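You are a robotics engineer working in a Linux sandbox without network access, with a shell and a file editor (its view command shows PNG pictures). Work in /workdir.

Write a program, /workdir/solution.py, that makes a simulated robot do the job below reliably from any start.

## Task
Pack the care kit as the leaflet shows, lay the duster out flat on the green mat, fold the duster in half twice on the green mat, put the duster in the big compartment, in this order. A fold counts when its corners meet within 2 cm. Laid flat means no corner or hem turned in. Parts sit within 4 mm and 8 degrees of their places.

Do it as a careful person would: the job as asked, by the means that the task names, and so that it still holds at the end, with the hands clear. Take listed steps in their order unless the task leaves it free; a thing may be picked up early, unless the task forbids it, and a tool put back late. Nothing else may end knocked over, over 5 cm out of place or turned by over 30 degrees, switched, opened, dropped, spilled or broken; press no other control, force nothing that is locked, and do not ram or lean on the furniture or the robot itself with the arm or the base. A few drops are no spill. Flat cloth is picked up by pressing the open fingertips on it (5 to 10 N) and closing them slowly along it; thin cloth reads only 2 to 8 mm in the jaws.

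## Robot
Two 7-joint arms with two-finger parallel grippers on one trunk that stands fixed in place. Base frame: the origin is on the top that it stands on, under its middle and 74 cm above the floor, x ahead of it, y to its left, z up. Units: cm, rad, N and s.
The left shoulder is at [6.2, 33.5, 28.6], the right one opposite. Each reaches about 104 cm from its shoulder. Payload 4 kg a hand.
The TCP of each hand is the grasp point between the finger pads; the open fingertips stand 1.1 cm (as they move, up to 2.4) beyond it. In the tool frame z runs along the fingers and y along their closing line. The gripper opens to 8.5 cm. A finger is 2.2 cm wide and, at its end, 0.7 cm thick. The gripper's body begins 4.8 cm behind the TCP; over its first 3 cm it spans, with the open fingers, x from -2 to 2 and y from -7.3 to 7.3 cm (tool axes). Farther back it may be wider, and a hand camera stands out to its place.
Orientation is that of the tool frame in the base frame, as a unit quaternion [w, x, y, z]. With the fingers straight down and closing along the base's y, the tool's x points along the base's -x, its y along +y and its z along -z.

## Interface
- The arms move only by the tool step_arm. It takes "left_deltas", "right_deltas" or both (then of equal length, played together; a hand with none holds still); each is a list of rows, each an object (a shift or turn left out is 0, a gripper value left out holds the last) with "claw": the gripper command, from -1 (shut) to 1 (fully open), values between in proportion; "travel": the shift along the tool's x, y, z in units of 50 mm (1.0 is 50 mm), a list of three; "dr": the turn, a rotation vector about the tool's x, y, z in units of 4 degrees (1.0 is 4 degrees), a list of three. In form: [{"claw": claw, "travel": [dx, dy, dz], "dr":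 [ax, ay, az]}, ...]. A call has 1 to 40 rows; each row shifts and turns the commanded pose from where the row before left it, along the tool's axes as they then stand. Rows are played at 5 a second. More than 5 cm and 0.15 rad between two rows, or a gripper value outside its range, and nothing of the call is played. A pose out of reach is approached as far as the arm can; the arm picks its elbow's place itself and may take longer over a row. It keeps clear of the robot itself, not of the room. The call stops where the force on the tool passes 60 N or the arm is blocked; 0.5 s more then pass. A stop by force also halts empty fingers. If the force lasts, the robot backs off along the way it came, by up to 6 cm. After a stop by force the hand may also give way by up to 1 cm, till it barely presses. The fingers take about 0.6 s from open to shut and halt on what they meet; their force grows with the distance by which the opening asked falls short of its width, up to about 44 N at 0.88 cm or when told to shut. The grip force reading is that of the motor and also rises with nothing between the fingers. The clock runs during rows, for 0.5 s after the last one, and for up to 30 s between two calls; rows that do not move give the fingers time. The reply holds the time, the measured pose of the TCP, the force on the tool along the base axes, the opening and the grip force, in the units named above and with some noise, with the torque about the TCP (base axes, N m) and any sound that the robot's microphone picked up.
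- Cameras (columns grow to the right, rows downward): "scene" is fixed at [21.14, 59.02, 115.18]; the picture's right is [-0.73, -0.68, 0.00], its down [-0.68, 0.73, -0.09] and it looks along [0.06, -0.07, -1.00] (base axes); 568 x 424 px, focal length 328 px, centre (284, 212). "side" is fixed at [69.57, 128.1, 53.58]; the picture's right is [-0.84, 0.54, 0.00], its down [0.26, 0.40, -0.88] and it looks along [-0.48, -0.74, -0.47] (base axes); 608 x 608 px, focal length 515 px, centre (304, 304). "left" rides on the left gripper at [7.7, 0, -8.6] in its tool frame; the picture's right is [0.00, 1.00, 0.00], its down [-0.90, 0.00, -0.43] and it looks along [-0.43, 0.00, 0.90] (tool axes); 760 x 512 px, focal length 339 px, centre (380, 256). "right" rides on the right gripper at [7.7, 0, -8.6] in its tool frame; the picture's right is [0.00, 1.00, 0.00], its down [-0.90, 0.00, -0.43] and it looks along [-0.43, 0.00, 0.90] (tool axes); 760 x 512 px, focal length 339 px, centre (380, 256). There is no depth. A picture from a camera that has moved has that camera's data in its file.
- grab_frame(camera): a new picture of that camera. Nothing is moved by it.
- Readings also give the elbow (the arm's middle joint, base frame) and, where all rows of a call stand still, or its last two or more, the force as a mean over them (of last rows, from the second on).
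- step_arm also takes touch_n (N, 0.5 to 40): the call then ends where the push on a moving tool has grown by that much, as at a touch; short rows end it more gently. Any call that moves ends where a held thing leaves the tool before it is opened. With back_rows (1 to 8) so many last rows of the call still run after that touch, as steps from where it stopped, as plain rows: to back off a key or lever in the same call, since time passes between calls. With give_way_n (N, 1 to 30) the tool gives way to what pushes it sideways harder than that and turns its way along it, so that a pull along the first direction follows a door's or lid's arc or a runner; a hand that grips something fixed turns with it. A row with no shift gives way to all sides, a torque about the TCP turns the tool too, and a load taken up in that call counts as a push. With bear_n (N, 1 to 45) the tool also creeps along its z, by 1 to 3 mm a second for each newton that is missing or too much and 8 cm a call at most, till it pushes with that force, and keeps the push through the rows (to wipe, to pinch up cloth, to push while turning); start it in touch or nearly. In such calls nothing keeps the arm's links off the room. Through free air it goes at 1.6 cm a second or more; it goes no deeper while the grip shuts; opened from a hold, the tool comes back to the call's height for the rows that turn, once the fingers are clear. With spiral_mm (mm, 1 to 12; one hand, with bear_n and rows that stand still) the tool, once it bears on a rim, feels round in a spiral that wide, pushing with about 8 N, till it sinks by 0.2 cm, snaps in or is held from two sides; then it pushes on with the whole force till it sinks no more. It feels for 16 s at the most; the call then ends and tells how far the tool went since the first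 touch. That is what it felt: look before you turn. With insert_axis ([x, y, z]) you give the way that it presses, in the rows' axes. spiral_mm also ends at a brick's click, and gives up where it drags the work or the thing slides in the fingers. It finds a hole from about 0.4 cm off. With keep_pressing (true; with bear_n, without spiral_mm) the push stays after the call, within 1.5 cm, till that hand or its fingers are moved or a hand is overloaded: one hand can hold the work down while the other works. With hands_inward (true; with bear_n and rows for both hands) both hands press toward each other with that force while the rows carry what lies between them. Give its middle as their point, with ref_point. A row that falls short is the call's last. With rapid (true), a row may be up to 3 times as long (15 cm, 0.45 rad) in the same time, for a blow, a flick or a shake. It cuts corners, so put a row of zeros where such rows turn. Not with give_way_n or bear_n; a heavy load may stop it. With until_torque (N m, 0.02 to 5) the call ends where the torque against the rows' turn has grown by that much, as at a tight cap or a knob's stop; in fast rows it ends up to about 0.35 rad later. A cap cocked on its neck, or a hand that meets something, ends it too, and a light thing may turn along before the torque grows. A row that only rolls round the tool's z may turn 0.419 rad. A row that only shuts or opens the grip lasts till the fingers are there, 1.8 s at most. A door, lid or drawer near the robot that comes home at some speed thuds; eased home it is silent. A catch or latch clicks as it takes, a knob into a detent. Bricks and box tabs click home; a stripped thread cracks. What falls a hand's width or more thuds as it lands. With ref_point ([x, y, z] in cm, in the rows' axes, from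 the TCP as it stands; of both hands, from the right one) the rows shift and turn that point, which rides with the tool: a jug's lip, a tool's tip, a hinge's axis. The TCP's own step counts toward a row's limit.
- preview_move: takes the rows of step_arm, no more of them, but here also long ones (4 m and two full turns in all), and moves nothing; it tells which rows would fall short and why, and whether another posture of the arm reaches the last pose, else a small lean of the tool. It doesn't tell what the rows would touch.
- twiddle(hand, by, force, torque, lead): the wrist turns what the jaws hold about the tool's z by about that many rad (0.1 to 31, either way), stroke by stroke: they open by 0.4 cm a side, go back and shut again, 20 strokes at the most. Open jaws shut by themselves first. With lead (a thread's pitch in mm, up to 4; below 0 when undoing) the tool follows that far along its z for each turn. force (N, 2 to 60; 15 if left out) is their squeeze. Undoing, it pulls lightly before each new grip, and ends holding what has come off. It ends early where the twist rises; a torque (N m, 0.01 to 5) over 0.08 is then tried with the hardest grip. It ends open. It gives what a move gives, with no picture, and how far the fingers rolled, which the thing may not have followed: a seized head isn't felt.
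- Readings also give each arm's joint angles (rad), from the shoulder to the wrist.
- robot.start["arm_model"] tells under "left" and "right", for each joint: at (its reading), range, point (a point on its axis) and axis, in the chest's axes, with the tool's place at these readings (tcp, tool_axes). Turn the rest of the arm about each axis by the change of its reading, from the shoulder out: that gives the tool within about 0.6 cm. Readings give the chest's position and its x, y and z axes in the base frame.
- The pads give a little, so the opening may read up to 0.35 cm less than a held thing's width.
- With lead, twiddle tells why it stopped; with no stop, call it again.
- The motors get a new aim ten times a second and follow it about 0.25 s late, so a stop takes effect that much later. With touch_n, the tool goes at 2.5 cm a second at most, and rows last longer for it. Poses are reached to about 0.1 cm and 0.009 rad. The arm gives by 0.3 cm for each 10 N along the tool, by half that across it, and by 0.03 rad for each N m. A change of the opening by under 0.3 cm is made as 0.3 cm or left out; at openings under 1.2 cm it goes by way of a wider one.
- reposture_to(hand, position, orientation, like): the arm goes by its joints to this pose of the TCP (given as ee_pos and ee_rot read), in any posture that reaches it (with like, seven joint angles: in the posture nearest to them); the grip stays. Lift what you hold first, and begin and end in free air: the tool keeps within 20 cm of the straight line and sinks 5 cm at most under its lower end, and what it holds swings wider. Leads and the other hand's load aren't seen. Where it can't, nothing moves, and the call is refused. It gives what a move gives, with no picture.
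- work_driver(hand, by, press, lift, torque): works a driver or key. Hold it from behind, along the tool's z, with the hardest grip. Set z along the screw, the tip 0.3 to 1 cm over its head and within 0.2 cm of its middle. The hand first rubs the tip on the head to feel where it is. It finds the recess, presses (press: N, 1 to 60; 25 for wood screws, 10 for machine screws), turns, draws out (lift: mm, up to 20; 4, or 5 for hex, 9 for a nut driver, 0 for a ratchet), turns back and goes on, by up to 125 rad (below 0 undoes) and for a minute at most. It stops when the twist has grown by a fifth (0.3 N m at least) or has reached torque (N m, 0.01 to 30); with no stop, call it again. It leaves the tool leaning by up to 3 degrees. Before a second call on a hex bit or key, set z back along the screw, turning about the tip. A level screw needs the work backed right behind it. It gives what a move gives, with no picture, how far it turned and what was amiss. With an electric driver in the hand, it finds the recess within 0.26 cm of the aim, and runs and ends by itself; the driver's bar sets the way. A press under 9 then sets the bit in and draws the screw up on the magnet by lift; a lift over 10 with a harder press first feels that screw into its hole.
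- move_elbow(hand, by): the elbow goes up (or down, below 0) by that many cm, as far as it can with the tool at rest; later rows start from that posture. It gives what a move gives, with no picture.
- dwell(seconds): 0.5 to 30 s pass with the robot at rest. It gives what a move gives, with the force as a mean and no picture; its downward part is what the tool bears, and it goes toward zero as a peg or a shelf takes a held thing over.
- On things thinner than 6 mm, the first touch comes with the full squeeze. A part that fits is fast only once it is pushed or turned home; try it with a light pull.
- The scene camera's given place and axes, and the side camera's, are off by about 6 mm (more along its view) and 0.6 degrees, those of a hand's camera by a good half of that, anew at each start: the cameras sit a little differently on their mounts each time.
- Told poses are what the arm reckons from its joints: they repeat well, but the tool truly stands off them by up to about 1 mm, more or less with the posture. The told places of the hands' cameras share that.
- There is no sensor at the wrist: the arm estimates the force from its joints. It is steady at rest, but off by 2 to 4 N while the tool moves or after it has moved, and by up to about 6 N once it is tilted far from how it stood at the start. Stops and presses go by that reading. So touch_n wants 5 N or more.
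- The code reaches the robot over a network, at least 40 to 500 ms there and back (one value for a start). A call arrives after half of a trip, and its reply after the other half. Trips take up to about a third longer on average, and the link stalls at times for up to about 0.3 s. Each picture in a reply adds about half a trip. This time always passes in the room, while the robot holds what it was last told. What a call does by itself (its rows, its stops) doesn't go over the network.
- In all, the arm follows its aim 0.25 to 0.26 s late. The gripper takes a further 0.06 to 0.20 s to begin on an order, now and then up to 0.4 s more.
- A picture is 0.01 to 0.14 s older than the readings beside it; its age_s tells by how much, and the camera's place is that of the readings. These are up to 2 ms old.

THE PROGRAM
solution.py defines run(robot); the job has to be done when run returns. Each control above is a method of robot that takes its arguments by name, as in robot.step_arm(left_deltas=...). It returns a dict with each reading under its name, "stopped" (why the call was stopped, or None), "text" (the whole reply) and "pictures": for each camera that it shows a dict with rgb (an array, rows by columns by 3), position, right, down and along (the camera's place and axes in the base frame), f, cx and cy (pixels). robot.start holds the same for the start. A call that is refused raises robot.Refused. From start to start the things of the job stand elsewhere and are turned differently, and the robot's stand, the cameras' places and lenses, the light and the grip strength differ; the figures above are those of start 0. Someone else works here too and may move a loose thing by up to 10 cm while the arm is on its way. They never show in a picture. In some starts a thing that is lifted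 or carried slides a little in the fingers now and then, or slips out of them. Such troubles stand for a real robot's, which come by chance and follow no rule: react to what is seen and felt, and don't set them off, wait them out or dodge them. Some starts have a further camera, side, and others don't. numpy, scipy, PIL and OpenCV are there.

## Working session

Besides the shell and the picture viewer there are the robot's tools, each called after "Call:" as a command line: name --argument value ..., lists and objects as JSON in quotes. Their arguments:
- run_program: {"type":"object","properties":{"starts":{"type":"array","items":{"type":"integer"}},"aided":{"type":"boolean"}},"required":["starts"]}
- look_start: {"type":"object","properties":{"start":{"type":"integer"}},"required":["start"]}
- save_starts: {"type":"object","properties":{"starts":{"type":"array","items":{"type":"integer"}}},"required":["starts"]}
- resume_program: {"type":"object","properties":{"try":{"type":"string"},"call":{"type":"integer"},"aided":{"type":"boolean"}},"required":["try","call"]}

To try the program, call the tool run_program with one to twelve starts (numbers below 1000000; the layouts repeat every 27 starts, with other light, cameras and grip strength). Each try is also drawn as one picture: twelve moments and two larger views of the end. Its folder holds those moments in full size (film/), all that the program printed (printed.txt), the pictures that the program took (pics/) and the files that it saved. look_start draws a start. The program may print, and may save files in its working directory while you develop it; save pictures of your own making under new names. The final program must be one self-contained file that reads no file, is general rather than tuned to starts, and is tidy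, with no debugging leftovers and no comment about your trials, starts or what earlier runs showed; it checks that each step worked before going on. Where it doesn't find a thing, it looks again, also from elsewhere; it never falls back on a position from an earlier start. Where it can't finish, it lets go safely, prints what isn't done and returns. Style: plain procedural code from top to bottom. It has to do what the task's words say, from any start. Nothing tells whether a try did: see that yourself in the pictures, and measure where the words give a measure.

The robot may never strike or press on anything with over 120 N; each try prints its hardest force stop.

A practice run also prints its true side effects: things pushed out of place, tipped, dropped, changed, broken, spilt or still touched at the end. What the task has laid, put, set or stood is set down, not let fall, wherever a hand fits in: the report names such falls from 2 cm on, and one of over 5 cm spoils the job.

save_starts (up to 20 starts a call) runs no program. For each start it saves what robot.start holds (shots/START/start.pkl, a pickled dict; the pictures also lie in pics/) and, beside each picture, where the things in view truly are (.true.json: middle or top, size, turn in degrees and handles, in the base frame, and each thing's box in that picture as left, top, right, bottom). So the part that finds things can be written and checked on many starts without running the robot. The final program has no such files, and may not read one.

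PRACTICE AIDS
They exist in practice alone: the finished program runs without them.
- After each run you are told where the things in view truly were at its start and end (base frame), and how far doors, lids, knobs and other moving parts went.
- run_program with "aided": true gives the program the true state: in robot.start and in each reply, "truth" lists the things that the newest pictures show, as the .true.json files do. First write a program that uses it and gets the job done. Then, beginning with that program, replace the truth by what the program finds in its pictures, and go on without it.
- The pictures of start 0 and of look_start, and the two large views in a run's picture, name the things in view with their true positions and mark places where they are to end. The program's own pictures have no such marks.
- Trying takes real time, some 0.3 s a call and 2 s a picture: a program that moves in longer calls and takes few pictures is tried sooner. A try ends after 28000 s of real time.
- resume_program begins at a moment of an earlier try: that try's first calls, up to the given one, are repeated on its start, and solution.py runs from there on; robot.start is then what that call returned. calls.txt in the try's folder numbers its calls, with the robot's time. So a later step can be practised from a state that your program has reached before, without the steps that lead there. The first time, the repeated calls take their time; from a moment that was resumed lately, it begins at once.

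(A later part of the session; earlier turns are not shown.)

```bash
cd /workdir; for s in 401 402 403 404 405 406 407 408 409 410 411 412; do echo $s $(ls -lt --time-style=full-iso runs/087_start$s/pics | sed -n 2p | awk '{print $7}') $(ls -ltr --time-style=full-iso runs/087_start$s/pics | sed -n 2p | awk '{print $7}') $(ls -l --time-style=full-iso runs/087_start$s/film.png | awk '{print $7}') $(tail -1 runs/087_start$s/printed.txt | cut -c1-20); done; cat src/pack.py
```

```text
401 00:00:00.000000000 00:00:00.000000000 00:00:00.000000000 798 s Done: the ki
402 00:00:00.000000000 00:00:00.000000000 00:00:00.000000000 783 s Done: the ki
403 00:00:00.000000000 00:00:00.000000000 00:00:00.000000000 736 s Done: the ki
404 00:00:00.000000000 00:00:00.000000000 00:00:00.000000000 1100 s Done: the ki
405 00:00:00.000000000 00:00:00.000000000 00:00:00.000000000 1244 s Done: the ki
406 00:00:00.000000000 00:00:00.000000000 00:00:00.000000000 617 s Done: the ki
407 00:00:00.000000000 00:00:00.000000000 00:00:00.000000000 475 s Stopped, as
408 00:00:00.000000000 00:00:00.000000000 00:00:00.000000000 780 s Done: the ki
409 00:00:00.000000000 00:00:00.000000000 00:00:00.000000000 978 s Done: the ki
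410 00:00:00.000000000 00:00:00.000000000 00:00:00.000000000 486 s Stopped, as
411 00:00:00.000000000 00:00:00.000000000 00:00:00.000000000 2123 s Done: the ki
412 00:00:00.000000000 00:00:00.000000000 00:00:00.000000000 560 s Done: the ki
# ---------------------------------------------------------------- packing
CLEAR_Z, MAT_Z, MAT_HALF = 10.5, 0.2, 17.9


def fly(goal, hand="left", **options):
    """Takes the hand to the pose over everything on the table."""
    now = S["aim"][hand]
    return glide({hand: [raised(now, max(0, CLEAR_Z + 2.5 - now[2])), goal]}, step=4.9, **options)


def retreat(goal, hand, **options):
    """Flies to a pose in free air. An arm that falls short on the way is drawn outward and tries again. Tells whether it got there."""
    for x, y, z in ((6, 0, 6), (3, 8, 2), (8, -2, 8), (0, 10, 0)):
        arrived = fly(goal, hand, **options)
        raise_elbows()
        if arrived:
            return True
        move({hand: [raised(shifted(S["aim"][hand], (x, SIGN[hand] * y)), z)]})
    return False


def view_from(xy, z, yaw):
    goal = pose(xy, z, yaw)
    if not fly(goal) and np.linalg.norm((S["aim"]["left"] - goal)[:3]) > 12:
        retreat(goal, "left")
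    return picture()


def find_case():
    """Finds the case and, from its pockets seen from three sides, the error of the left camera's mount."""
    for shift, yaw in (((10, 31), 0), ((28, 38), -np.pi / 2), ((5, 52), -np.pi / 2), ((30, 15), -np.pi)):
        views = [view_from(S["shoulder"]["left"][:2] + shift, 28, yaw)]
        case = search_case(views[0])
        if case is not None:
            middle = case[:2, 3]
            views += [view_from(middle + (-8, 15), 25, -np.pi / 2), view_from(middle + (6, 10), 21, -np.pi)]
            case, error, share = fit_case(views, case, calibrate=True)
            log("CASE", case[:2, 3], bearing(case[:, 0]) * 57.3, error[:3], error[3:] * 57.3, share, S["match"])  # DEV
            if share > 0.5:
                S["mount"]["left"], S["case"] = error, case
                return [mounted(view, error) for view in views]
    raise Unfinished("the case was not found")


def case_in(views):
    """Corrects the case's place by the views. Tells whether it is still about where it was."""
    case, _, share = fit_case(views, S["case"])
    log("case", share, (case - S["case"])[:2, 3])  # DEV
    if share > 0.2:
        S["case"] = case
    return share > 0.2


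def note_parts(views, fallen=None):
    """Notes where the unpacked parts are. The slide comes last, as the dark ends of the others look like its bore."""
    for name in sorted(PARTS, key=lambda name: name == "steel slide"):
        place = None if name in S["packed"] else search_part(name, views, name == fallen)
        if place is not None:
            S["parts"][name] = place
            log("found", name, S["share"], off_truth(name, place))  # DEV


def look_for(name, spots):
    """Looks at these spots, then all around the case, each time from three sides, until the part is seen. By the leaflet it stays high."""
    S["parts"].pop(name, None)
    for spot in spots + [S["case"][:2, 3] + shift for shift in ((-5, 18), (0, 0), (14, 16), (-22, 14), (2, -22), (-20, 0))] * 2:
        height = 30 if spot[0] < S["case"][0, 3] - 15 else 23
        note_parts([view_from(spot - 7 * heading(yaw), height, yaw) for yaw in (-0.8, -2.3, -3.7)], name)
        if name in S["parts"]:
            return
    raise Unfinished(f"the {name} was not found")


def obstacles(but):
    """Points on the case's walls and on the other parts."""
    walls = np.vstack([border((0, 0), CASE_SIZE - 0.4, RIM_Z, 160), np.linspace((DIVIDER_X, -10, RIM_Z), (DIVIDER_X, 10, RIM_Z), 30)])
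    points = [carried(S["case"], walls)]
    for name, place in S["parts"].items():
        if name != but:
            points += [carried(place, border(middle, size, z)) for _, middle, size, *heights in PARTS[name]["solids"] for z in heights]
    return np.vstack(points)


def room_for(p, gap, points):
    """The least distance between the points and the gripper that comes down to this pose."""
    x, y, z = np.abs(carried(np.linalg.inv(tool_place(p)), points) - [0, 0, 50]).T
    height = z - 50 + fingertips(gap)
    across = x - np.interp(height, [3, 4, 9, 10], [1.1, 2, 2, 4.3])
    along = y - np.interp(height, [0, 3, 5.5, 8], [gap / 2 + 0.8, gap / 2 + 1.5, gap / 2 + 3.6, gap / 8 + 6.2])
    return np.max([across, along, -height], axis=0).min()


def tips_at(point, yaw, lean, gap):
    """The pose with the middle of the fingertips at the point, leaned so that both tips are equally high."""
    p = pose(point, point[2], yaw, lean * heading(yaw))
    p[:3] -= fingertips(gap) * axes(p)[:, 2]
    return p


def yaw_on(place, hold):
    """The hand's yaw for the hold on a part at this place."""
    return bearing(place[:2, :2] @ heading(hold[1] + np.pi / 2)) - np.pi / 2


def plan_grasp(name, place, goal, holds, ways):
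    """The best of the holds on the part, the pose for taking it and the hand's yaw at the goal."""
    points, best = obstacles(name), (np.inf,)
    for rank, hold in enumerate(holds):
        own, width = yaw_on(place, hold), hold[2]
        tips = carried(place, hold[0])
        tips[2] = max(tips[2] - 0.6 * (not upright(place)), ground_at(tips) + 0.3)
        for lean, yaw in itertools.product((0, 0.08, -0.08, 0.16, -0.16, 0.3, -0.3), own + np.arange(-3, 2) * np.pi if ways else np.arange(-5.5, 1.2, 0.1)):
            if 8 * abs(lean) > best[0]:
                break
            turns = yaw_on(goal, hold) - own + np.arange(-4, 5) * 2 * np.pi / ways if ways else np.array([-np.pi / 2 - yaw])
            grasp = tips_at(tips, yaw, lean, width)
            ends = [tips_at(carried(goal, hold[0]), yaw + turn, lean, width) for turn in turns]
            hard = strain("left", np.array(ends + [grasp, raised(grasp, 9)]), S["aim"]["right"])
            k = np.argmin(hard[:-2] + 0.1 * np.abs(turns))
            toward_leaflet = max(0, S["case"][0, 3] - tips[0] - 14) / 10 * (1 + np.cos(yaw - 0.6))
            cost = (hard[k] + hard[-2] + 0.3 * hard[-1] + 8 * abs(lean) + 0.1 * abs(turns[k]) + toward_leaflet + 0.5 * rank
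                    + 5 * max(0, 1.0 - room_for(grasp, width + 1.2, points)))
            if cost < best[0]:
                best = cost, hold, grasp, ends[k][3]
    log("grasp", name, best, room_for(best[2], best[1][2] + 1.2, points))  # DEV
    return best[1:]


def seize(name, hold):
    """Shuts the fingers on the part. Returns its place in the tool's frame, or None if they hold nothing of its width."""
    grip(["left"], hold[2] - 0.8)
    log("gripped", name, opening("left"), S["reply"]["left_gripper_force"], force("left"))  # DEV
    inside = np.linalg.inv(tool_place(measured("left"))) @ S["parts"][name]
    inside[1, 3] -= carried(inside, hold[0])[1]
    return inside if abs(opening("left") - hold[2] + 0.05) < 0.4 else None


def take(name, goal, holds, ways):
    """Grips the part after a close look. Returns the hold, its place in the tool's frame and the yaw for the goal, or None."""
    hold, grasp, _ = plan_grasp(name, S["parts"][name], goal, holds, ways)
    fly(raised(grasp, CLEAR_Z + 2.3 - grasp[2]), gap=8.5)
    views, place = [picture()], S["parts"][name]
    if name == "steel slide" and not upright(place):
        mark = lying_slide(views, middle_of(name, place)[:2], 1)[0] + 0.15
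    else:
        place = fit_part(name, place, views, [0.5, 0.5, 0, 0, 0, 0.1 * bool(ways)])[0]
        mark = likeness(name, place, views)
    log("close look", name, mark, off_truth(name, place))  # DEV
    if mark < 0.3:
        S["missed"].append(middle_of(name, S["parts"][name]))
        return None
    S["parts"][name], S["missed"] = place, []
    hold, grasp, yaw = plan_grasp(name, place, goal, holds, ways)
    if not (move({"left": [raised(grasp, CLEAR_Z + 2.3 - grasp[2])]}, gap=hold[2] + 1.2) and move({"left": [grasp]}, touch_n=9)):
        return None
    inside = seize(name, hold)
    return None if inside is None else (hold, inside, yaw)


def pose_for(place, inside, yaw):
    """The hand's pose, at about this yaw, that has the held part at the place."""
    tool = place @ np.linalg.inv(inside)
    return pose_of(tool[:3, 3], tool[:3, :3], yaw)


def carry(name, inside, goal):
    """Carries the held part, no higher than needed, to over the goal pose. Tells whether it got there."""
    now, points = S["aim"]["left"], obstacles(name)
    near = distance.cdist(points[:, :2], np.linspace(now[:2], goal[:2], 30)).min(1)
    height = max(RIM_Z, np.max(points[:, 2] - np.interp(near, [5, 9, 10, 11], [0, 4, 4, 10]))) + 1.0
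    return glide({"left": [raised(p, max(0, height - lowest(name, tool_place(p) @ inside))) for p in (now, goal)]}, step=3)


def holding(hold):
    return "left the tool" not in (S["reply"]["stopped"] or "") and abs(opening("left") - hold[2]) < 0.5


def set_on_mat(name, inside, goal):
    """Lowers the held part at the goal pose until it touches the mat."""
    goal = raised(goal, MAT_Z - lowest(name, tool_place(goal) @ inside))
    if carry(name, inside, goal):
        move({"left": [raised(goal, 1.2)]}, touch_n=9)
        move({"left": [raised(goal, -0.3)]}, step=0.3, touch_n=6)


def release():
    """Opens the fingers a little, draws them off along themselves and lifts the hand."""
    grip(["left"], min(8.5, opening("left") + 0.9))
    back = S["aim"]["left"].copy()
    back[:3] -= 4 * axes(back)[:, 2]
    move({"left": [back, raised(back, max(0, CLEAR_Z + 2.5 - back[2]))]})
    grip(["left"], 8.5)


def in_hand(name, inside, view):
    """The held part's place in the tool's frame as the view shows it, also when it has slid; None if it is not seen there."""
    tool, turn = tool_place(measured("left")), 0.03 * bool(PARTS[name]["ways"])
    S["inside"] = inside  # DEV
    held, match = fit_part(name, tool @ inside, [view], [0.1, 0.1, 0, 0, 0, turn])
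    slid, better = fit_part(name, tool @ inside, [view], [0.3, 0.3, 0.3, 0.1, 0.1, turn], 18)
    log("hover", name, match, better, off_truth(name, tool @ inside), off_truth(name, held), off_truth(name, slid))  # DEV
    return None if max(match, better) < 0.25 else np.linalg.inv(tool) @ (slid if better > match + 0.2 else held)


def way_in(name, hold, inside, yaw):
    """The hand's poses from over the pocket down into it. The winder goes in with its knob first."""
    part, pocket = PARTS[name], pocket_place(name)
    own = bearing((axes(pose((0, 0), 0, yaw)) @ inside[:3, :3])[:, 0])
    seat = flat_place(pocket[:2, 3], FLOOR_Z, own + (wrap(bearing(pocket[:, 0]) - own, 2 * np.pi / part["ways"]) if part["ways"] else 0))
    way = [pose_for(seat @ place_of([shift, 0, z, 0, tilt, 0]), inside, yaw) for shift, z, tilt in part.get("entry", [(0, 1.7, 0)]) + [(0, -0.05, 0)]]
    return [raised(p, max(0, hold[3] - carried(tool_place(p), [(x, 0, fingertips(hold[2])) for x in (-1.1, 1.1)])[:, 2].min())) for p in way]


def insert(name, hold, inside, yaw):
    """Takes the held part to its pocket and lowers it in. Tells whether it sank; if it will not, it is set on the mat."""
    for _ in range(3):
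        hover = raised(way_in(name, hold, inside, yaw)[-1], 2.3)
        if np.linalg.norm((hover - S["aim"]["left"])[:2]) > 1:
            carry(name, inside, hover)
        if holding(hold):
            move({"left": [hover]}, touch_n=9)
        if not holding(hold):
            return False
        view = picture()
        seen = in_hand(name, inside, view)
        if seen is None:
            break
        inside = seen
        if not case_in([view]):
            find_case()
            continue
        way = way_in(name, hold, inside, yaw)
        free = max(1, len(way) - 2)
        move({"left": way[:free]}, step=0.5)
        move({"left": way[free:]}, step=0.3, touch_n=7)
        log("down", name, measured("left")[:3] - way[-1][:3], force("left"))  # DEV
        if way[-1][2] + 0.4 < measured("left")[2] < way[0][2] and holding(hold):
            S["reply"] = S["robot"].step_arm(left_deltas=[{}] * 3, bear_n=8, spiral_mm=4, insert_axis=(-axes(S["aim"]["left"])[2]).tolist())
            S["aim"]["left"] = measured("left")
            log("spiral", name, measured("left")[:3] - way[-1][:3], force("left"))  # DEV
        if measured("left")[2] < way[-1][2] + 0.4 or not holding(hold):
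            return holding(hold)
    set_on_mat(name, inside, pose(work_spot(), 0, yaw, hover[4:]))
    return False


def work_spot():
    return S["mat"] + (8, 5)


def stand_up(name):
    """One step with a part that has fallen over: it is laid on the free mat or, once there, turned a quarter toward upright."""
    part, place = PARTS[name], S["parts"][name]
    point, angle, width, least = min(part["holds"][::-1], key=lambda hold: round(abs(place[2, :2] @ heading(hold[1] + np.pi / 2))))
    angle += np.pi * (place[:2, 2] @ heading(yaw_on(place, (point, angle))) < 0)
    hold = (point[0], point[1], 0.4 * part["height"]), angle, width, least
    tips, yaw, quarters = carried(place, hold[0]), wrap(yaw_on(place, hold)), 1 + (place[2, 2] < -0.7)

    def on_mat(quarters):
        tipped = flat_place(work_spot(), 2, -np.pi / 2) @ place_of([0, 0, 0, 0, quarters * np.pi / 2, 0])
        return tipped @ flat_place((0, 0), 0, -angle) @ flat_place(np.negative(point), -hold[0][2], 0)

    if np.linalg.norm(tips[:2] - work_spot()) > 6 or abs(yaw + np.pi / 2) > 0.6:
        shares = (0.4,) if part["ways"] else (0.4, 0.2, 0.6)
        held = take(name, on_mat(quarters), [((point[0], point[1], share * part["height"]), angle, width, least) for share in shares], 1)
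        if held:
            set_on_mat(name, held[1], pose_for(on_mat(quarters), *held[1:]))
        return
    grasp = tips_at(np.r_[tips[:2], max(tips[2], MAT_Z + 1.1)], yaw, -1.05, width)
    fly(raised(grasp, CLEAR_Z), gap=width + 1.6)
    raise_elbows()
    inside = seize(name, hold) if move({"left": [grasp]}, touch_n=9) else None
    if inside is not None:
        set_on_mat(name, inside, pose_for(on_mat(quarters - 1), inside, yaw))


def sits(name):
    """Looks at the part's pocket from two sides and tells whether the part sits in it, rather than on its rim."""
    part, spot = PARTS[name], pocket_place(name)[:2, 3]
    views = [view_from(spot, CLEAR_Z + 2.5, S["aim"]["left"][3]), view_from(spot + (12, 4), CLEAR_Z + 2.5, -np.pi / 2)]
    case_in(views)
    pocket, turn = pocket_place(name), 0.03 * bool(part["ways"])
    place, share = fit_part(name, pocket, views, [0.1, 0.1, 0.2, 0.05, 0.05, turn])
    for tilt in 0.25 * heading(np.arange(4) * np.pi / 2).T if part["ways"] else ():
        tilted, better = fit_part(name, pocket @ place_of([0, 0, 0.55, *tilt, 0]), views, [0.2, 0.2, 0.3, 0.1, 0.1, turn])
        if better > share + 0.08:
            place, share = tilted, better
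    off = np.linalg.norm(middle_of(name, place) - middle_of(name, pocket))
    log("sits", name, share, likeness(name, place, views), off, np.degrees(np.arccos(min(1, place[2, 2]))), off_truth(name, pocket))  # DEV
    return likeness(name, place, views) > 0.4 and off < 0.35 and place[2, 2] > np.cos(np.radians(7))


def pack(name):
    part, spots = PARTS[name], []
    for attempt in range(9):
        if attempt or name not in S["parts"]:
            report(f"Looking for the {name}.")
            look_for(name, spots)
        place = S["parts"][name]
        if np.linalg.norm((place - pocket_place(name))[:3, 3]) < 0.6 and sits(name):
            return
        raise_elbows()
        held = take(name, pocket_place(name), part["holds"], part["ways"]) if upright(place) else stand_up(name)
        sank = held and insert(name, *held)
        spots = [S["aim"]["left"][:2]]
        release()
        if sank and sits(name):
            return
    raise Unfinished(f"the {name} is not in its pocket")


def pack_kit():
    """Packs what is not in its pocket, in the leaflet's order, until a look over the tray shows every part in place."""
    for _ in range(3):
        for name in PARTS:
            if name not in S["packed"]:
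                pack(name)
                report(f"The {name} sits in its pocket.")
                S["parts"][name] = pocket_place(name)
                S["packed"].append(name)
        tray = carried(S["case"], (-9.5, 0, 0))[:2]
        views = [view_from(tray + shift, 24, yaw) for shift, yaw in (((0, 9), -np.pi / 2), ((12, 0), -np.pi))]
        case_in(views)
        log("tray", [(likeness(name, pocket_place(name), views), [likeness(name, pocket_place(name), [v]) for v in views]) for name in PARTS])  # DEV
        S["packed"] = [name for name in PARTS if max(likeness(name, pocket_place(name), [view]) for view in views) > 0.15]
        if len(S["packed"]) == len(PARTS):
            return
    raise Unfinished("not every part stays in its pocket")
```

```bash
cd /workdir; cat src/kit.py; cat src/see.py; cat dev/replay.py
```

```text
# ---------------------------------------------------------------- the case and the parts
# A place is a 4 x 4 matrix. The case's x runs from the tray to the big compartment; a part's origin is the middle of its foot.
# A size is (length, width) for a rectangle and (diameter,) for a circle. A solid is (colour, middle, size, foot z, top z).
# A hold is the point between the fingertips, the hand's yaw on the part, the part's width there and the least height of the tips
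# in the case. A part fits its pocket in so many ways, with this turn; a round one has none. Its rests are how it can lie.
CASE_SIZE, RIM_Z, TRAY_Z, FLOOR_Z, DIVIDER_X = np.array([33.0, 20.0]), 2.6, 1.8, 0.6, -3.25
COMPARTMENT = np.array([6.5, 0.0])
RESTS = {"upright": (0, 0, 0), "toppled": (0, np.pi / 2, 0), "on its side": (np.pi / 2, 0, 0), "flipped": (np.pi, 0, 0)}
ROUND = dict(turn=0, ways=0, rests=("upright", "toppled"))
PARTS = {
    "fret eraser": dict(pocket=(-6.95, -2.05), hole=(4.55, 2.55), height=2.8, turn=0, ways=2, rests=("upright", "toppled", "on its side"),
                        holds=[((0, 0, 1.4), 0, 2.4, 2.0), ((0, 0, 1.65), np.pi / 2, 4.4, 2.7)],
                        solids=[("green", (0, 0), (4.32, 2.32), 0.06, 2.74)]),
    "string winder": dict(pocket=(-6.55, 5.35), hole=(4.95, 6.95), height=2.2, turn=-np.pi / 2, ways=1, patch=(1.3, -0.85),
                          rests=("upright", "on its side", "flipped"),
                          holds=[((1.89, -1.4, 1.0), 0, 1.9, 2.0), ((1.57, -1.4, 1.0), np.pi / 2, 3.6, 2.0)],
                          entry=[(0.3, 1.7, -0.12), (0.3, 0.75, -0.12), (-0.1, 0.72, -0.12), (-0.05, 0.3, -0.06)],
                          solids=[("blue", (1.89, -1.4), (2.86, 1.79), 0.18, 2.1), ("blue", (0.17, 0.03), (0.72, 4.24), 0.27, 2.1),
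                                  ("black", (-1.79, 1.53), (2.89, 1.44), 0.31, 1.99)]),
    "steel slide": dict(ROUND, pocket=(-6.95, -7.05), hole=(2.55,), height=5.5, holds=[((0, 0, 3.0), 0, 2.4, 2.7)],
                        rests=("upright",), solids=[("bore", (0, 0), (1.88,), 5.5, 5.5), (None, (0, 0), (2.4,), 0, 5.5)]),
    "pick tin": dict(ROUND, pocket=(-12.95, 6.45), hole=(4.75,), height=3.0, holds=[((0, 0, 1.7), 0, 4.65, 2.7)],
                     rests=("upright", "toppled", "flipped"), solids=[("red", (0, 0), (4.6,), 2.15, 2.97), (None, (0, 0), (4.5,), 0, 2.15)]),
    "cleaner bottle": dict(ROUND, pocket=(-12.95, -7.15), hole=(3.35,), height=8.5, holds=[((0, 0, 3.7), 0, 3.2, 2.7)],
                           solids=[("blue", (0, 0), (1.86,), 7.05, 8.45), ("blue", (0, 0), (3.2,), 1.6, 5.4),
                                   (None, (0, 0), (3.1,), 5.6, 6.2), (None, (0, 0), (3.1,), 0, 1.6)]),
    "lemon oil bottle": dict(ROUND, pocket=(-12.95, -2.75), hole=(2.75,), height=7.5, holds=[((0, 0, 2.9), 0, 2.6, 2.7)],
                             solids=[("lemon", (0, 0), (2.56,), 0.08, 5.2), (None, (0, 0), (2.1,), 5.3, 5.9), ("black", (0, 0), (1.8,), 6.0, 7.45)]),
    "string wax stick": dict(ROUND, pocket=(-12.95, 1.35), hole=(2.15,), height=6.4, holds=[((0, 0, 3.5), 0, 2.0, 2.7)],
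                             solids=[("purple", (0, 0), (1.93,), 0.08, 6.34)]),
}


def border(middle, size, z, count=24):
    """Points around a circle or a rectangle at the height z, counter-clockwise."""
    around = heading(np.pi / 4 + np.arange(count) * 2 * np.pi / count).T
    if len(size) == 2:
        around /= np.abs(around).max(1, keepdims=True)
    return np.c_[middle + around * size / 2, np.full(count, z)]


def corners_of(solid, sunk=0):
    _, middle, size, foot, top = solid
    return np.vstack([border(middle, size, z, 24 if len(size) == 1 else 4) for z in (max(foot, sunk), top)])


def outward(along):
    """Normals of an outline that runs clockwise on the screen."""
    return along[:, ::-1] * [1, -1] / (np.linalg.norm(along, axis=1, keepdims=True) + 1e-9)


def fit_case(views, case, calibrate=False):
    """Fits the pockets' rims: the case's place, the left camera's error and the share that was matched."""
    rims = [border(part["pocket"], part["hole"], TRAY_Z, 32) for part in PARTS.values()]
    points = np.vstack([(r + np.roll(r, 1, 0)) / 2 for r in rims])
    along = np.vstack([np.roll(r, 1, 0) - r for r in rims])

    def pixels(numbers, view, points):
        return project(mounted(view, numbers[3:]) if calibrate else view, carried(flat_place(numbers, 0, numbers[2]), points))

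    def outlines(numbers):
        return [(v, points, outward(pixels(numbers, v, points + along / 10) - pixels(numbers, v, points)), None) for v in views]

    start = np.r_[case[:2, 3], bearing(case[:, 0]), [0] * 6 * calibrate]
    spread = np.r_[1, 1, 0.02, [0.4, 0.4, 0.4, 0.007, 0.007, 0.007] * calibrate]
    numbers, share = edge_fit(outlines, pixels, start, spread, (14, 7, 4, 2) if calibrate else (8, 3, 2))
    return flat_place(numbers, 0, numbers[2]), numbers[3:], share


def search_case(view):
    """The rough place of the case, from the pattern of the tray's pockets, or None."""
    cell, corner = 0.3, view["at"][:2] - 45
    cork = np.nan_to_num(from_above(view, view["img"][..., 0] - view["img"][..., 2], corner, (90, 90), TRAY_Z, cell))
    middle = np.mean([p["pocket"] for p in PARTS.values()], axis=0)
    best = (0.45, None)
    for yaw in np.radians(np.arange(0, 360, 4)):
        pattern, used = np.ones((81, 81), np.float32), np.zeros((81, 81), np.float32)
        shapes = [(used, 1, (-9.6, 0), (12.4, 18.6))] + [(pattern, 0, p["pocket"], p["hole"]) for p in PARTS.values()]
        for canvas, value, at, size in shapes:
            ring = carried(flat_place((0, 0), 0, yaw), border(at - middle, size, 0))
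            cv2.fillPoly(canvas, [np.int32(ring[:, 1::-1] / cell + 40.5)], value)
        pattern = (pattern - pattern[used > 0].mean()) * used
        match = cv2.matchTemplate(cork, pattern / np.sum(pattern ** 2), cv2.TM_CCORR) / 0.2
        if match.max() > best[0]:
            spot = corner + cell * (np.array(np.unravel_index(match.argmax(), match.shape)) + 40)
            best = match.max(), flat_place(spot, 0, yaw) @ flat_place(-middle, 0, 0)
    S["match"] = best[0]  # DEV
    return best[1]


def pocket_place(name):
    return S["case"] @ flat_place(PARTS[name]["pocket"], FLOOR_Z, PARTS[name]["turn"])


def ground_at(points):
    """The height of what lies under the points: the tray, the big compartment's floor or the table."""
    x, y = np.moveaxis((points[..., :2] - S["case"][:2, 3]) @ S["case"][:2, :2], -1, 0)
    return np.where(x < DIVIDER_X, TRAY_Z, FLOOR_Z) * (np.abs(x) < CASE_SIZE[0] / 2) * (np.abs(y) < CASE_SIZE[1] / 2)


def upright(place):
    return place[2, 2] > 0.85


def lowest(name, place):
    return min(carried(place, corners_of(solid))[:, 2].min() for solid in PARTS[name]["solids"])


def silhouettes(name, place, views):
    """For each view and coloured solid of the part: points of its free outline, their normals in the picture and its colour."""
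    solids, out = PARTS[name]["solids"], []
    sunk = TRAY_Z - place[2, 3] if "case" in S and np.linalg.norm((place - pocket_place(name))[:3, 3]) < 0.8 else 0
    corners = [corners_of(solid, sunk) for solid in solids]
    for view in views:
        flat = [project(view, carried(place, c)).astype(np.float32) for c in corners]
        hulls = [cv2.convexHull(uv, returnPoints=False).ravel() for uv in flat]
        for i, (colour, _, _, _, top) in enumerate(solids):
            if colour is None:
                continue
            hull = np.r_[hulls[i], hulls[i][0]]
            sides = np.diff(flat[i][hull], axis=0)
            run = np.r_[0, np.cumsum(np.linalg.norm(sides, axis=1) + 1e-6)]
            at = (np.arange(32) + 0.5) * run[-1] / 32
            points = np.column_stack([np.interp(at, run, c) for c in corners[i][hull].T])
            normal = outward(sides[np.searchsorted(run, at) - 1])
            outside = project(view, carried(place, points)) + 1.5 * normal
            free = np.ones(32, bool)
            for k, solid in enumerate(solids):
                if k != i and (solid[4] > top or solid[0] == colour and solid[4] == top or not upright(place)):
                    ring = flat[k][hulls[k]]
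                    free &= np.any(np.sum((outside[:, None] - ring) * outward(np.roll(ring, -1, 0) - ring), axis=2) > 0, axis=1)
            if free.any():
                out.append((view, points[free], normal[free], colour))
    return out


def fit_part(name, place, views, spread, reach=10):
    """Fits the part's outline, shifting and turning it along the base's axes by about the spread: its place and the matched share."""
    def moved(numbers):
        change = place_of(numbers)
        change[:3, 3] += place[:3, 3] - change[:3, :3] @ place[:3, 3]
        return change @ place

    numbers, share = edge_fit(lambda n: silhouettes(name, moved(n), views), lambda n, view, points: project(view, carried(moved(n), points)),
                              np.zeros(6), np.maximum(spread, 1e-4), (reach, 4, 2))
    return moved(numbers), share


def likeness(name, place, views, slack=0.2):
    """How well the part's colours fill its outlines at this place and stop there, from -1 to 1."""
    marks = [[]]
    for view, points, normal, colour in silhouettes(name, place, views):
        uv = project(view, carried(place, points))
        margin = max(3.2, slack * view["f"] / np.linalg.norm(place[:3, 3] - view["at"]))
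        if colour == "bore":
            inner, ring, outer = [sample(view["img"], uv + k * margin * normal)[:, 2] for k in (-1, 0.5, 1.5)]
            marks.append(np.clip(3 - 4 * inner / (np.fmax(ring, outer) + 1e-3), 0, 1) * np.clip(ring * 5, 0, 1))
        else:
            marks.append(sample(mask_of(view, colour), uv - margin * normal) - sample(mask_of(view, colour), uv + margin * normal))
    marks = np.concatenate(marks)
    return np.nansum(marks) / (np.isfinite(marks).sum() + 8)


def patches_of(solid, view):
    """The middles of the patches in the view that have the solid's colour and about its size."""
    colour, _, size, foot, top = solid
    _, _, boxes, centres = cv2.connectedComponentsWithStats(np.uint8(mask_of(view, colour) > 0))
    spots = on_plane(view, centres[1:], (foot + top) / 2) - view["at"]
    seen = boxes[1:, 4] * (spots @ view["R"][:, 2] / view["f"]) ** 2 / (size[0] * size[-1])
    return centres[1:][(seen > 0.3) & (seen < 8) & (np.linalg.norm(spots, axis=1) < 70)]


def crossings(patches):
    """The points over the table at which the lines of sight to patches in different views meet."""
    heights, points = np.arange(0.5, 9.5, 0.25)[:, None], []
    for (one, uv), (another, other_uv) in itertools.combinations(patches, 2):
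        if one is not another:
            rays = on_plane(one, uv, heights), on_plane(another, other_uv, heights)
            gaps = np.linalg.norm(rays[0] - rays[1], axis=1)
            point = np.mean(rays, axis=0)[gaps.argmin()]
            if gaps.min() < 1.2 and all(np.linalg.norm(point - known) > 0.6 for known in points):
                points.append(point)
    return points


def middle_of(name, place):
    return carried(place, (0, 0, PARTS[name]["height"] / 2))


def doubt(middles):
    """How much better than usual a part has to match at these points: far from the case, behind it by the leaflet, or where it was missed."""
    x, y = np.moveaxis(middles[..., :2] - S["case"][:2, 3], -1, 0)
    return 0.15 * (2 * (np.hypot(x, y) > 42) + (x < -24) + sum(np.linalg.norm(middles - spot, axis=-1) < 1.7 for spot in S["missed"]))


def lying_slide(views, middle, reach):
    """Looks around the middle for the toppled slide, a grey mirror whose streaks run from end to end. Returns the best mark and its place."""
    best, steps = (0, None), np.arange(-reach - 5, reach + 5, 0.2)
    for yaw in np.arange(24) * np.pi / 24:
        cells = middle + steps[:, None, None] * heading(yaw) + steps[:, None] * heading(yaw + np.pi / 2)
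        points, marks = np.dstack([cells, ground_at(cells) + 1.2]), []
        for view in views:
            img = np.nan_to_num(sample(view["img"], project(view, points)))
            slopes = np.array(np.gradient(np.log(img.mean(2) + 0.03))) * (img.min(2) > 0.62 * img.max(2))
            along, over = np.clip(ndimage.uniform_filter(slopes, (1, 3, 1)) / 0.07, -1, 1)
            streaks = ndimage.uniform_filter(np.abs(over) - np.abs(along), (7, 13)) - np.abs(ndimage.uniform_filter(over, (7, 13)))
            inside, beyond = [[np.roll(streaks, k, 0) for k in shifts] for shifts in ((-8, 0, 8), (-19, 19))]
            marks.append(np.min(inside, 0) + np.mean(inside, 0) - 2 * np.maximum(0, np.max(beyond, 0)))
        points, marks = points[25:-25, 25:-25], np.mean(marks, 0)[25:-25, 25:-25]
        for name in S["parts"].keys() - {"steel slide"}:
            marks *= np.linalg.norm((points - middle_of(name, S["parts"][name]))[..., :2], axis=2) > PARTS[name]["holds"][0][2] / 2 + 0.7
        marks -= doubt(points)
        if marks.max() > best[0]:
            point = points[np.unravel_index(marks.argmax(), marks.shape)]
            best = marks.max(), flat_place(point, point[2], yaw) @ place_of([-PARTS["steel slide"]["height"] / 2, 0, 0, *RESTS["toppled"]])
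    return best


def search_part(name, views, fallen):
    """The part's place, or None. It is taken to stand on the table unless it may have fallen, and near where it was if that is known."""
    part, solid, found = PARTS[name], PARTS[name]["solids"][0], [(0.4, None)]
    level, others = (solid[3] + solid[4]) / 2, {n: place for n, place in S["parts"].items() if n != name}
    taken, tops = [[carried(place, (0, 0, share * PARTS[n]["height"])) for n, place in others.items()] for share in (0.5, 1)]
    patches = [(view, uv) for view in views for uv in patches_of(solid, view)
               if solid[0] != "bore" or all(np.linalg.norm(on_plane(view, uv, top[2]) - top) > 1.2 for top in tops)]
    for rest in (None,) + (part["rests"] if fallen else ()):
        points = crossings(patches) if rest else [on_plane(view, uv, level) for view, uv in patches]
        points = [point for point in points if name not in S["parts"] or np.linalg.norm((point - S["parts"][name][:3, 3])[:2]) < 13]
        yaws = np.arange(0, 2 * np.pi, np.pi / 12) if part["ways"] or rest == "toppled" else [0]
        lie = place_of([0, 0, 0, *RESTS[rest or "upright"]]) @ flat_place(np.negative(part.get("patch", (0, 0))), -level, 0)
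        seeds = [flat_place(point, point[2], yaw) @ lie for point in points for yaw in yaws]
        seeds = [s for s in seeds if lowest(name, s) < 4 and all(np.linalg.norm(middle_of(name, s) - spot) > 1.7 for spot in taken)]
        spread = [1, 1, 1, 0.2, 0.2, 0.3] if rest else [1, 1, 0, 0, 0, 0.3 * bool(part["ways"])]
        handicap = {None: 0, "upright": 0.05}.get(rest, 0.08) + 0.15 * (solid[0] == "bore")
        for seed in sorted(seeds, key=lambda seed: -likeness(name, seed, views, 0.4))[:5]:
            place = fit_part(name, seed, views, spread, 14)[0]
            if -0.8 < lowest(name, place) < ground_at(middle_of(name, place)) + 2.2:
                found.append((likeness(name, place, views) - handicap - doubt(middle_of(name, place)), place))
                log("cand", name, rest, found[-1][0], off_truth(name, place)) if fallen else None  # DEV
    if fallen and name == "steel slide":
        found.append(lying_slide(views, np.mean([on_plane(view, view["centre"], 0)[:2] for view in views], axis=0), 18))
        log("cand", name, "lying", found[-1][0], off_truth(name, found[-1][1]) if found[-1][1] is not None else [[99, 99, 99]]) if fallen else None  # DEV
    S["share"] = max(mark for mark, _ in found)  # DEV
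    return max(found, key=lambda match: match[0])[1]
# ---------------------------------------------------------------- pictures
# A colour is a range of hue in degrees, one of saturation and one of brightness, with the bare table as white.
COLOURS = {"blue": (200, 245, 0.38, 1, 0.08, 9), "purple": (252, 310, 0.28, 1, 0.1, 9), "red": (-20, 12, 0.5, 1, 0.15, 9),
           "green": (98, 130, 0.33, 1, 0.2, 9), "lemon": (41, 98, 0.4, 1, 0.1, 9), "black": (170, 460, 0, 0.45, 0, 0.33),
           "bore": (0, 360, 0, 0.4, 0, 0.6), "mat": (115, 170, 0.25, 1, 0.08, 0.75), "table": (0, 360, 0, 0.25, 0.45, 9),
           "brown": (12, 52, 0.33, 1, 0.12, 9), "orange": (18, 48, 0.67, 1, 0.4, 9), "tan": (12, 52, 0.27, 1, 0.6, 9),
           "bright": (12, 52, 0.27, 1, 0.75, 9)}


def picture(hand="left"):
    shot = S["robot"].grab_frame(camera=hand)["pictures"][hand]
    keep(shot, hand)  # DEV
    S["last view"] = prepared(shot, hand, tool_place(measured(hand)), opening(hand))  # DEV
    return prepared(shot, hand, tool_place(measured(hand)), opening(hand))


def prepared(shot, camera, tool, gap):
    """A view: the picture with the bare table as white and the fingers blanked out, and its camera's place and axes."""
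    rgb = shot["rgb"].astype(np.float32)
    if camera not in S["white"]:
        px = rgb[::4, ::4].reshape(-1, 3) + 1
        pale = px[(px[:, 2] > 0.6 * px[:, 0]) & (px[:, 1] < 1.1 * px[:, 0]) & (px[:, 2] < 1.05 * px[:, 0])]
        S["white"][camera] = np.median(pale[pale.sum(1) > 0.7 * np.percentile(pale.sum(1), 95)], axis=0)
    img = rgb / S["white"][camera]
    told = np.array(shot["position"], float), np.column_stack([shot["right"], shot["down"], shot["along"]])
    view = dict(img=img, hsv=cv2.cvtColor(cv2.GaussianBlur(img, (0, 0), 0.7), cv2.COLOR_RGB2HSV), masks={}, told=told,
                f=shot["f"], centre=np.array([shot["cx"], shot["cy"]]) - 0.5)
    view = mounted(view, S["mount"].get(camera, np.zeros(6)))
    half, tip = gap / 2, fingertips(gap)
    finger = [(1.2, half, tip - 0.1), (1.2, half + 0.9, tip - 0.1), (1.2, half + 1.9, tip - 1.6), (1.2, half + 1.9, tip - 4), (1.2, half, tip - 4.3)]
    knuckle = [(1.5, half + 0.2, tip - 4.1), (1.5, half + 3.3, tip - 4.7), (1.5, half / 2 + 5.5, -5.6), (1.5, half / 2 + 0.3, -6)]
    for spots, side in itertools.product((finger, knuckle), (-1, 1)):
        uv = project(view, carried(tool, [(x * face, y * side, z) for x, y, z in spots for face in (-1, 1)]))
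        cv2.fillConvexPoly(img, cv2.convexHull(np.int32(uv)), (np.nan,) * 3)
    return view


def mounted(view, error):
    """The view with its camera shifted and turned on its mount by the six numbers of error."""
    at, R = view["told"]
    return dict(view, at=at + R @ error[:3], R=R @ rot(error[3:]))


def mask_of(view, colour):
    if colour not in view["masks"]:
        low, high, pale, rich, dark, bright = COLOURS[colour]
        hue, saturation, value = np.moveaxis(view["hsv"], -1, 0)
        inside = ((hue - low) % 360 <= high - low) & (saturation >= pale) & (saturation <= rich) & (value >= dark) & (value < bright)
        view["masks"][colour] = inside + 0 * view["img"][..., 0]
    return view["masks"][colour]


def project(view, points):
    d = (np.asarray(points, float) - view["at"]) @ view["R"]
    return view["centre"] + view["f"] * d[..., :2] / np.maximum(d[..., 2:], 1e-3)


def on_plane(view, uv, z):
    d = (np.asarray(uv, float) - view["centre"]) / view["f"]
    ray = np.concatenate([d, np.ones_like(d[..., :1])], -1) @ view["R"].T
    return view["at"] + ray * ((z - view["at"][2]) / ray[..., 2:])


def sample(img, uv):
    """Bilinear values at the pixel places; nan outside of the picture."""
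    uv = np.asarray(uv, np.float32)
    flat = uv.reshape(-1, uv.shape[-2], 2)
    out = cv2.remap(img, flat[..., 0], flat[..., 1], cv2.INTER_LINEAR, borderValue=(np.nan,) * 3)
    return out.reshape(uv.shape[:-1] + img.shape[2:])


def from_above(view, img, corner, size, z, cell):
    """An image of the view as a map of the plane at height z: rows run along x, columns along y."""
    x, y = np.meshgrid(*[corner[k] + cell * np.arange(int(size[k] / cell)) for k in (0, 1)], indexing="ij")
    return sample(img, project(view, np.dstack([x, y, np.full_like(x, z)])))


def edges_near(view, uv, normal, reach, colour=None):
    """The best edge within reach along each outward normal: where the colour ends or, with none, where a pocket's rim is."""
    steps = np.arange(-reach - 2, reach + 2.1, 0.5)
    line = uv[:, None] + steps[:, None] * normal[:, None]
    img = sample(view["img"], line)
    rise = img[:, 6:-2] - img[:, 2:-6]
    if colour is None:
        strength = rise[..., 0] - 2 * np.maximum(0, img[:, 8:, 2] - 0.75 * img[:, 8:, 0])
    elif colour == "bore":
        strength = rise[..., 2] * (img[:, :-8, 2] < 0.6)
    else:
        mask = sample(mask_of(view, colour), line)
        strength = np.linalg.norm(rise, axis=2) * mask[:, :-8] * (1 - mask[:, 8:])
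    strength = np.nan_to_num(strength)
    k = 1 + np.argmax(strength[:, 1:-1], axis=1)
    before, peak, after = [strength[np.arange(len(uv)), k + d] for d in (-1, 0, 1)]
    shift = steps[k + 4] + 0.25 * np.clip((after - before) / np.maximum(2 * peak - before - after, 1e-6), -1, 1)
    return uv + shift[:, None] * normal, peak > 0.08


def edge_fit(outlines, pixels, start, spread, reaches):
    """Varies the numbers, about as far as their spread allows, until a model's outlines lie on the pictures' edges.

    outlines(numbers) lists (view, model points, their outward normals in the picture, colour), and
    pixels(numbers, view, points) projects such points. Returns the numbers and the share of the outlines that was matched.
    """
    numbers = start = np.array(start, float)
    for reach in reaches:
        found, total = [], 0
        for view, points, normal, colour in outlines(numbers):
            uv = pixels(numbers, view, points)
            edge, good = edges_near(view, uv, normal, reach, colour)
            found.append((view, points[good], normal[good], edge[good]))
            total += np.sum(np.isfinite(sample(view["img"], uv)[:, 0]))

        def misfit(scaled):
            return np.concatenate([np.sum((pixels(start + scaled * spread, v, p) - e) * n, axis=1) for v, p, n, e in found] + [scaled])

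        fit = optimize.least_squares(misfit, (numbers - start) / spread, loss="soft_l1", f_scale=0.5, max_nfev=8)
        numbers = start + fit.x * spread
    return numbers, np.sum(np.abs(fit.fun[:-len(start)]) < 1.2) / max(total, 20)
"""state of a clean run, recomputed from its pictures"""
import sys,pickle; sys.path.insert(0,'/workdir/dev')
import numpy as np, off, top
def state(run,start):
    G=off.source('head','motion','see','kit','pack','cloth'); S=G['S']
    S.update(mount={},white={},shoulder={'left':np.array([6.2,33.5,28.6]),'right':np.array([6.2,-33.5,28.6])},parts={},packed=[],missed=[])
    P=top.pics(run,start); it=iter(P)
    G['view_from']=lambda *a: off.old_view(G,next(it)[1]); G['overview']=lambda s:[off.old_view(G,next(it)[1]) for _ in range(2)]
    G['show']=G['dus']=lambda *a,**k:None
    G['find_case'](); G['find_mat']()
    return G,P
if __name__=='__main__':
    for s in sys.argv[2:]:
        G,P=state(sys.argv[1],s); S=G['S']; print(s,S['mat'].round(2),round(S['edge'],2),S['case'][:2,3].round(2))
        pickle.dump({k:S[k] for k in ('mount','white','mat','edge','case')},open(f'/workdir/runs/{sys.argv[1]}_start{s}/k000.pkl','wb'))
```

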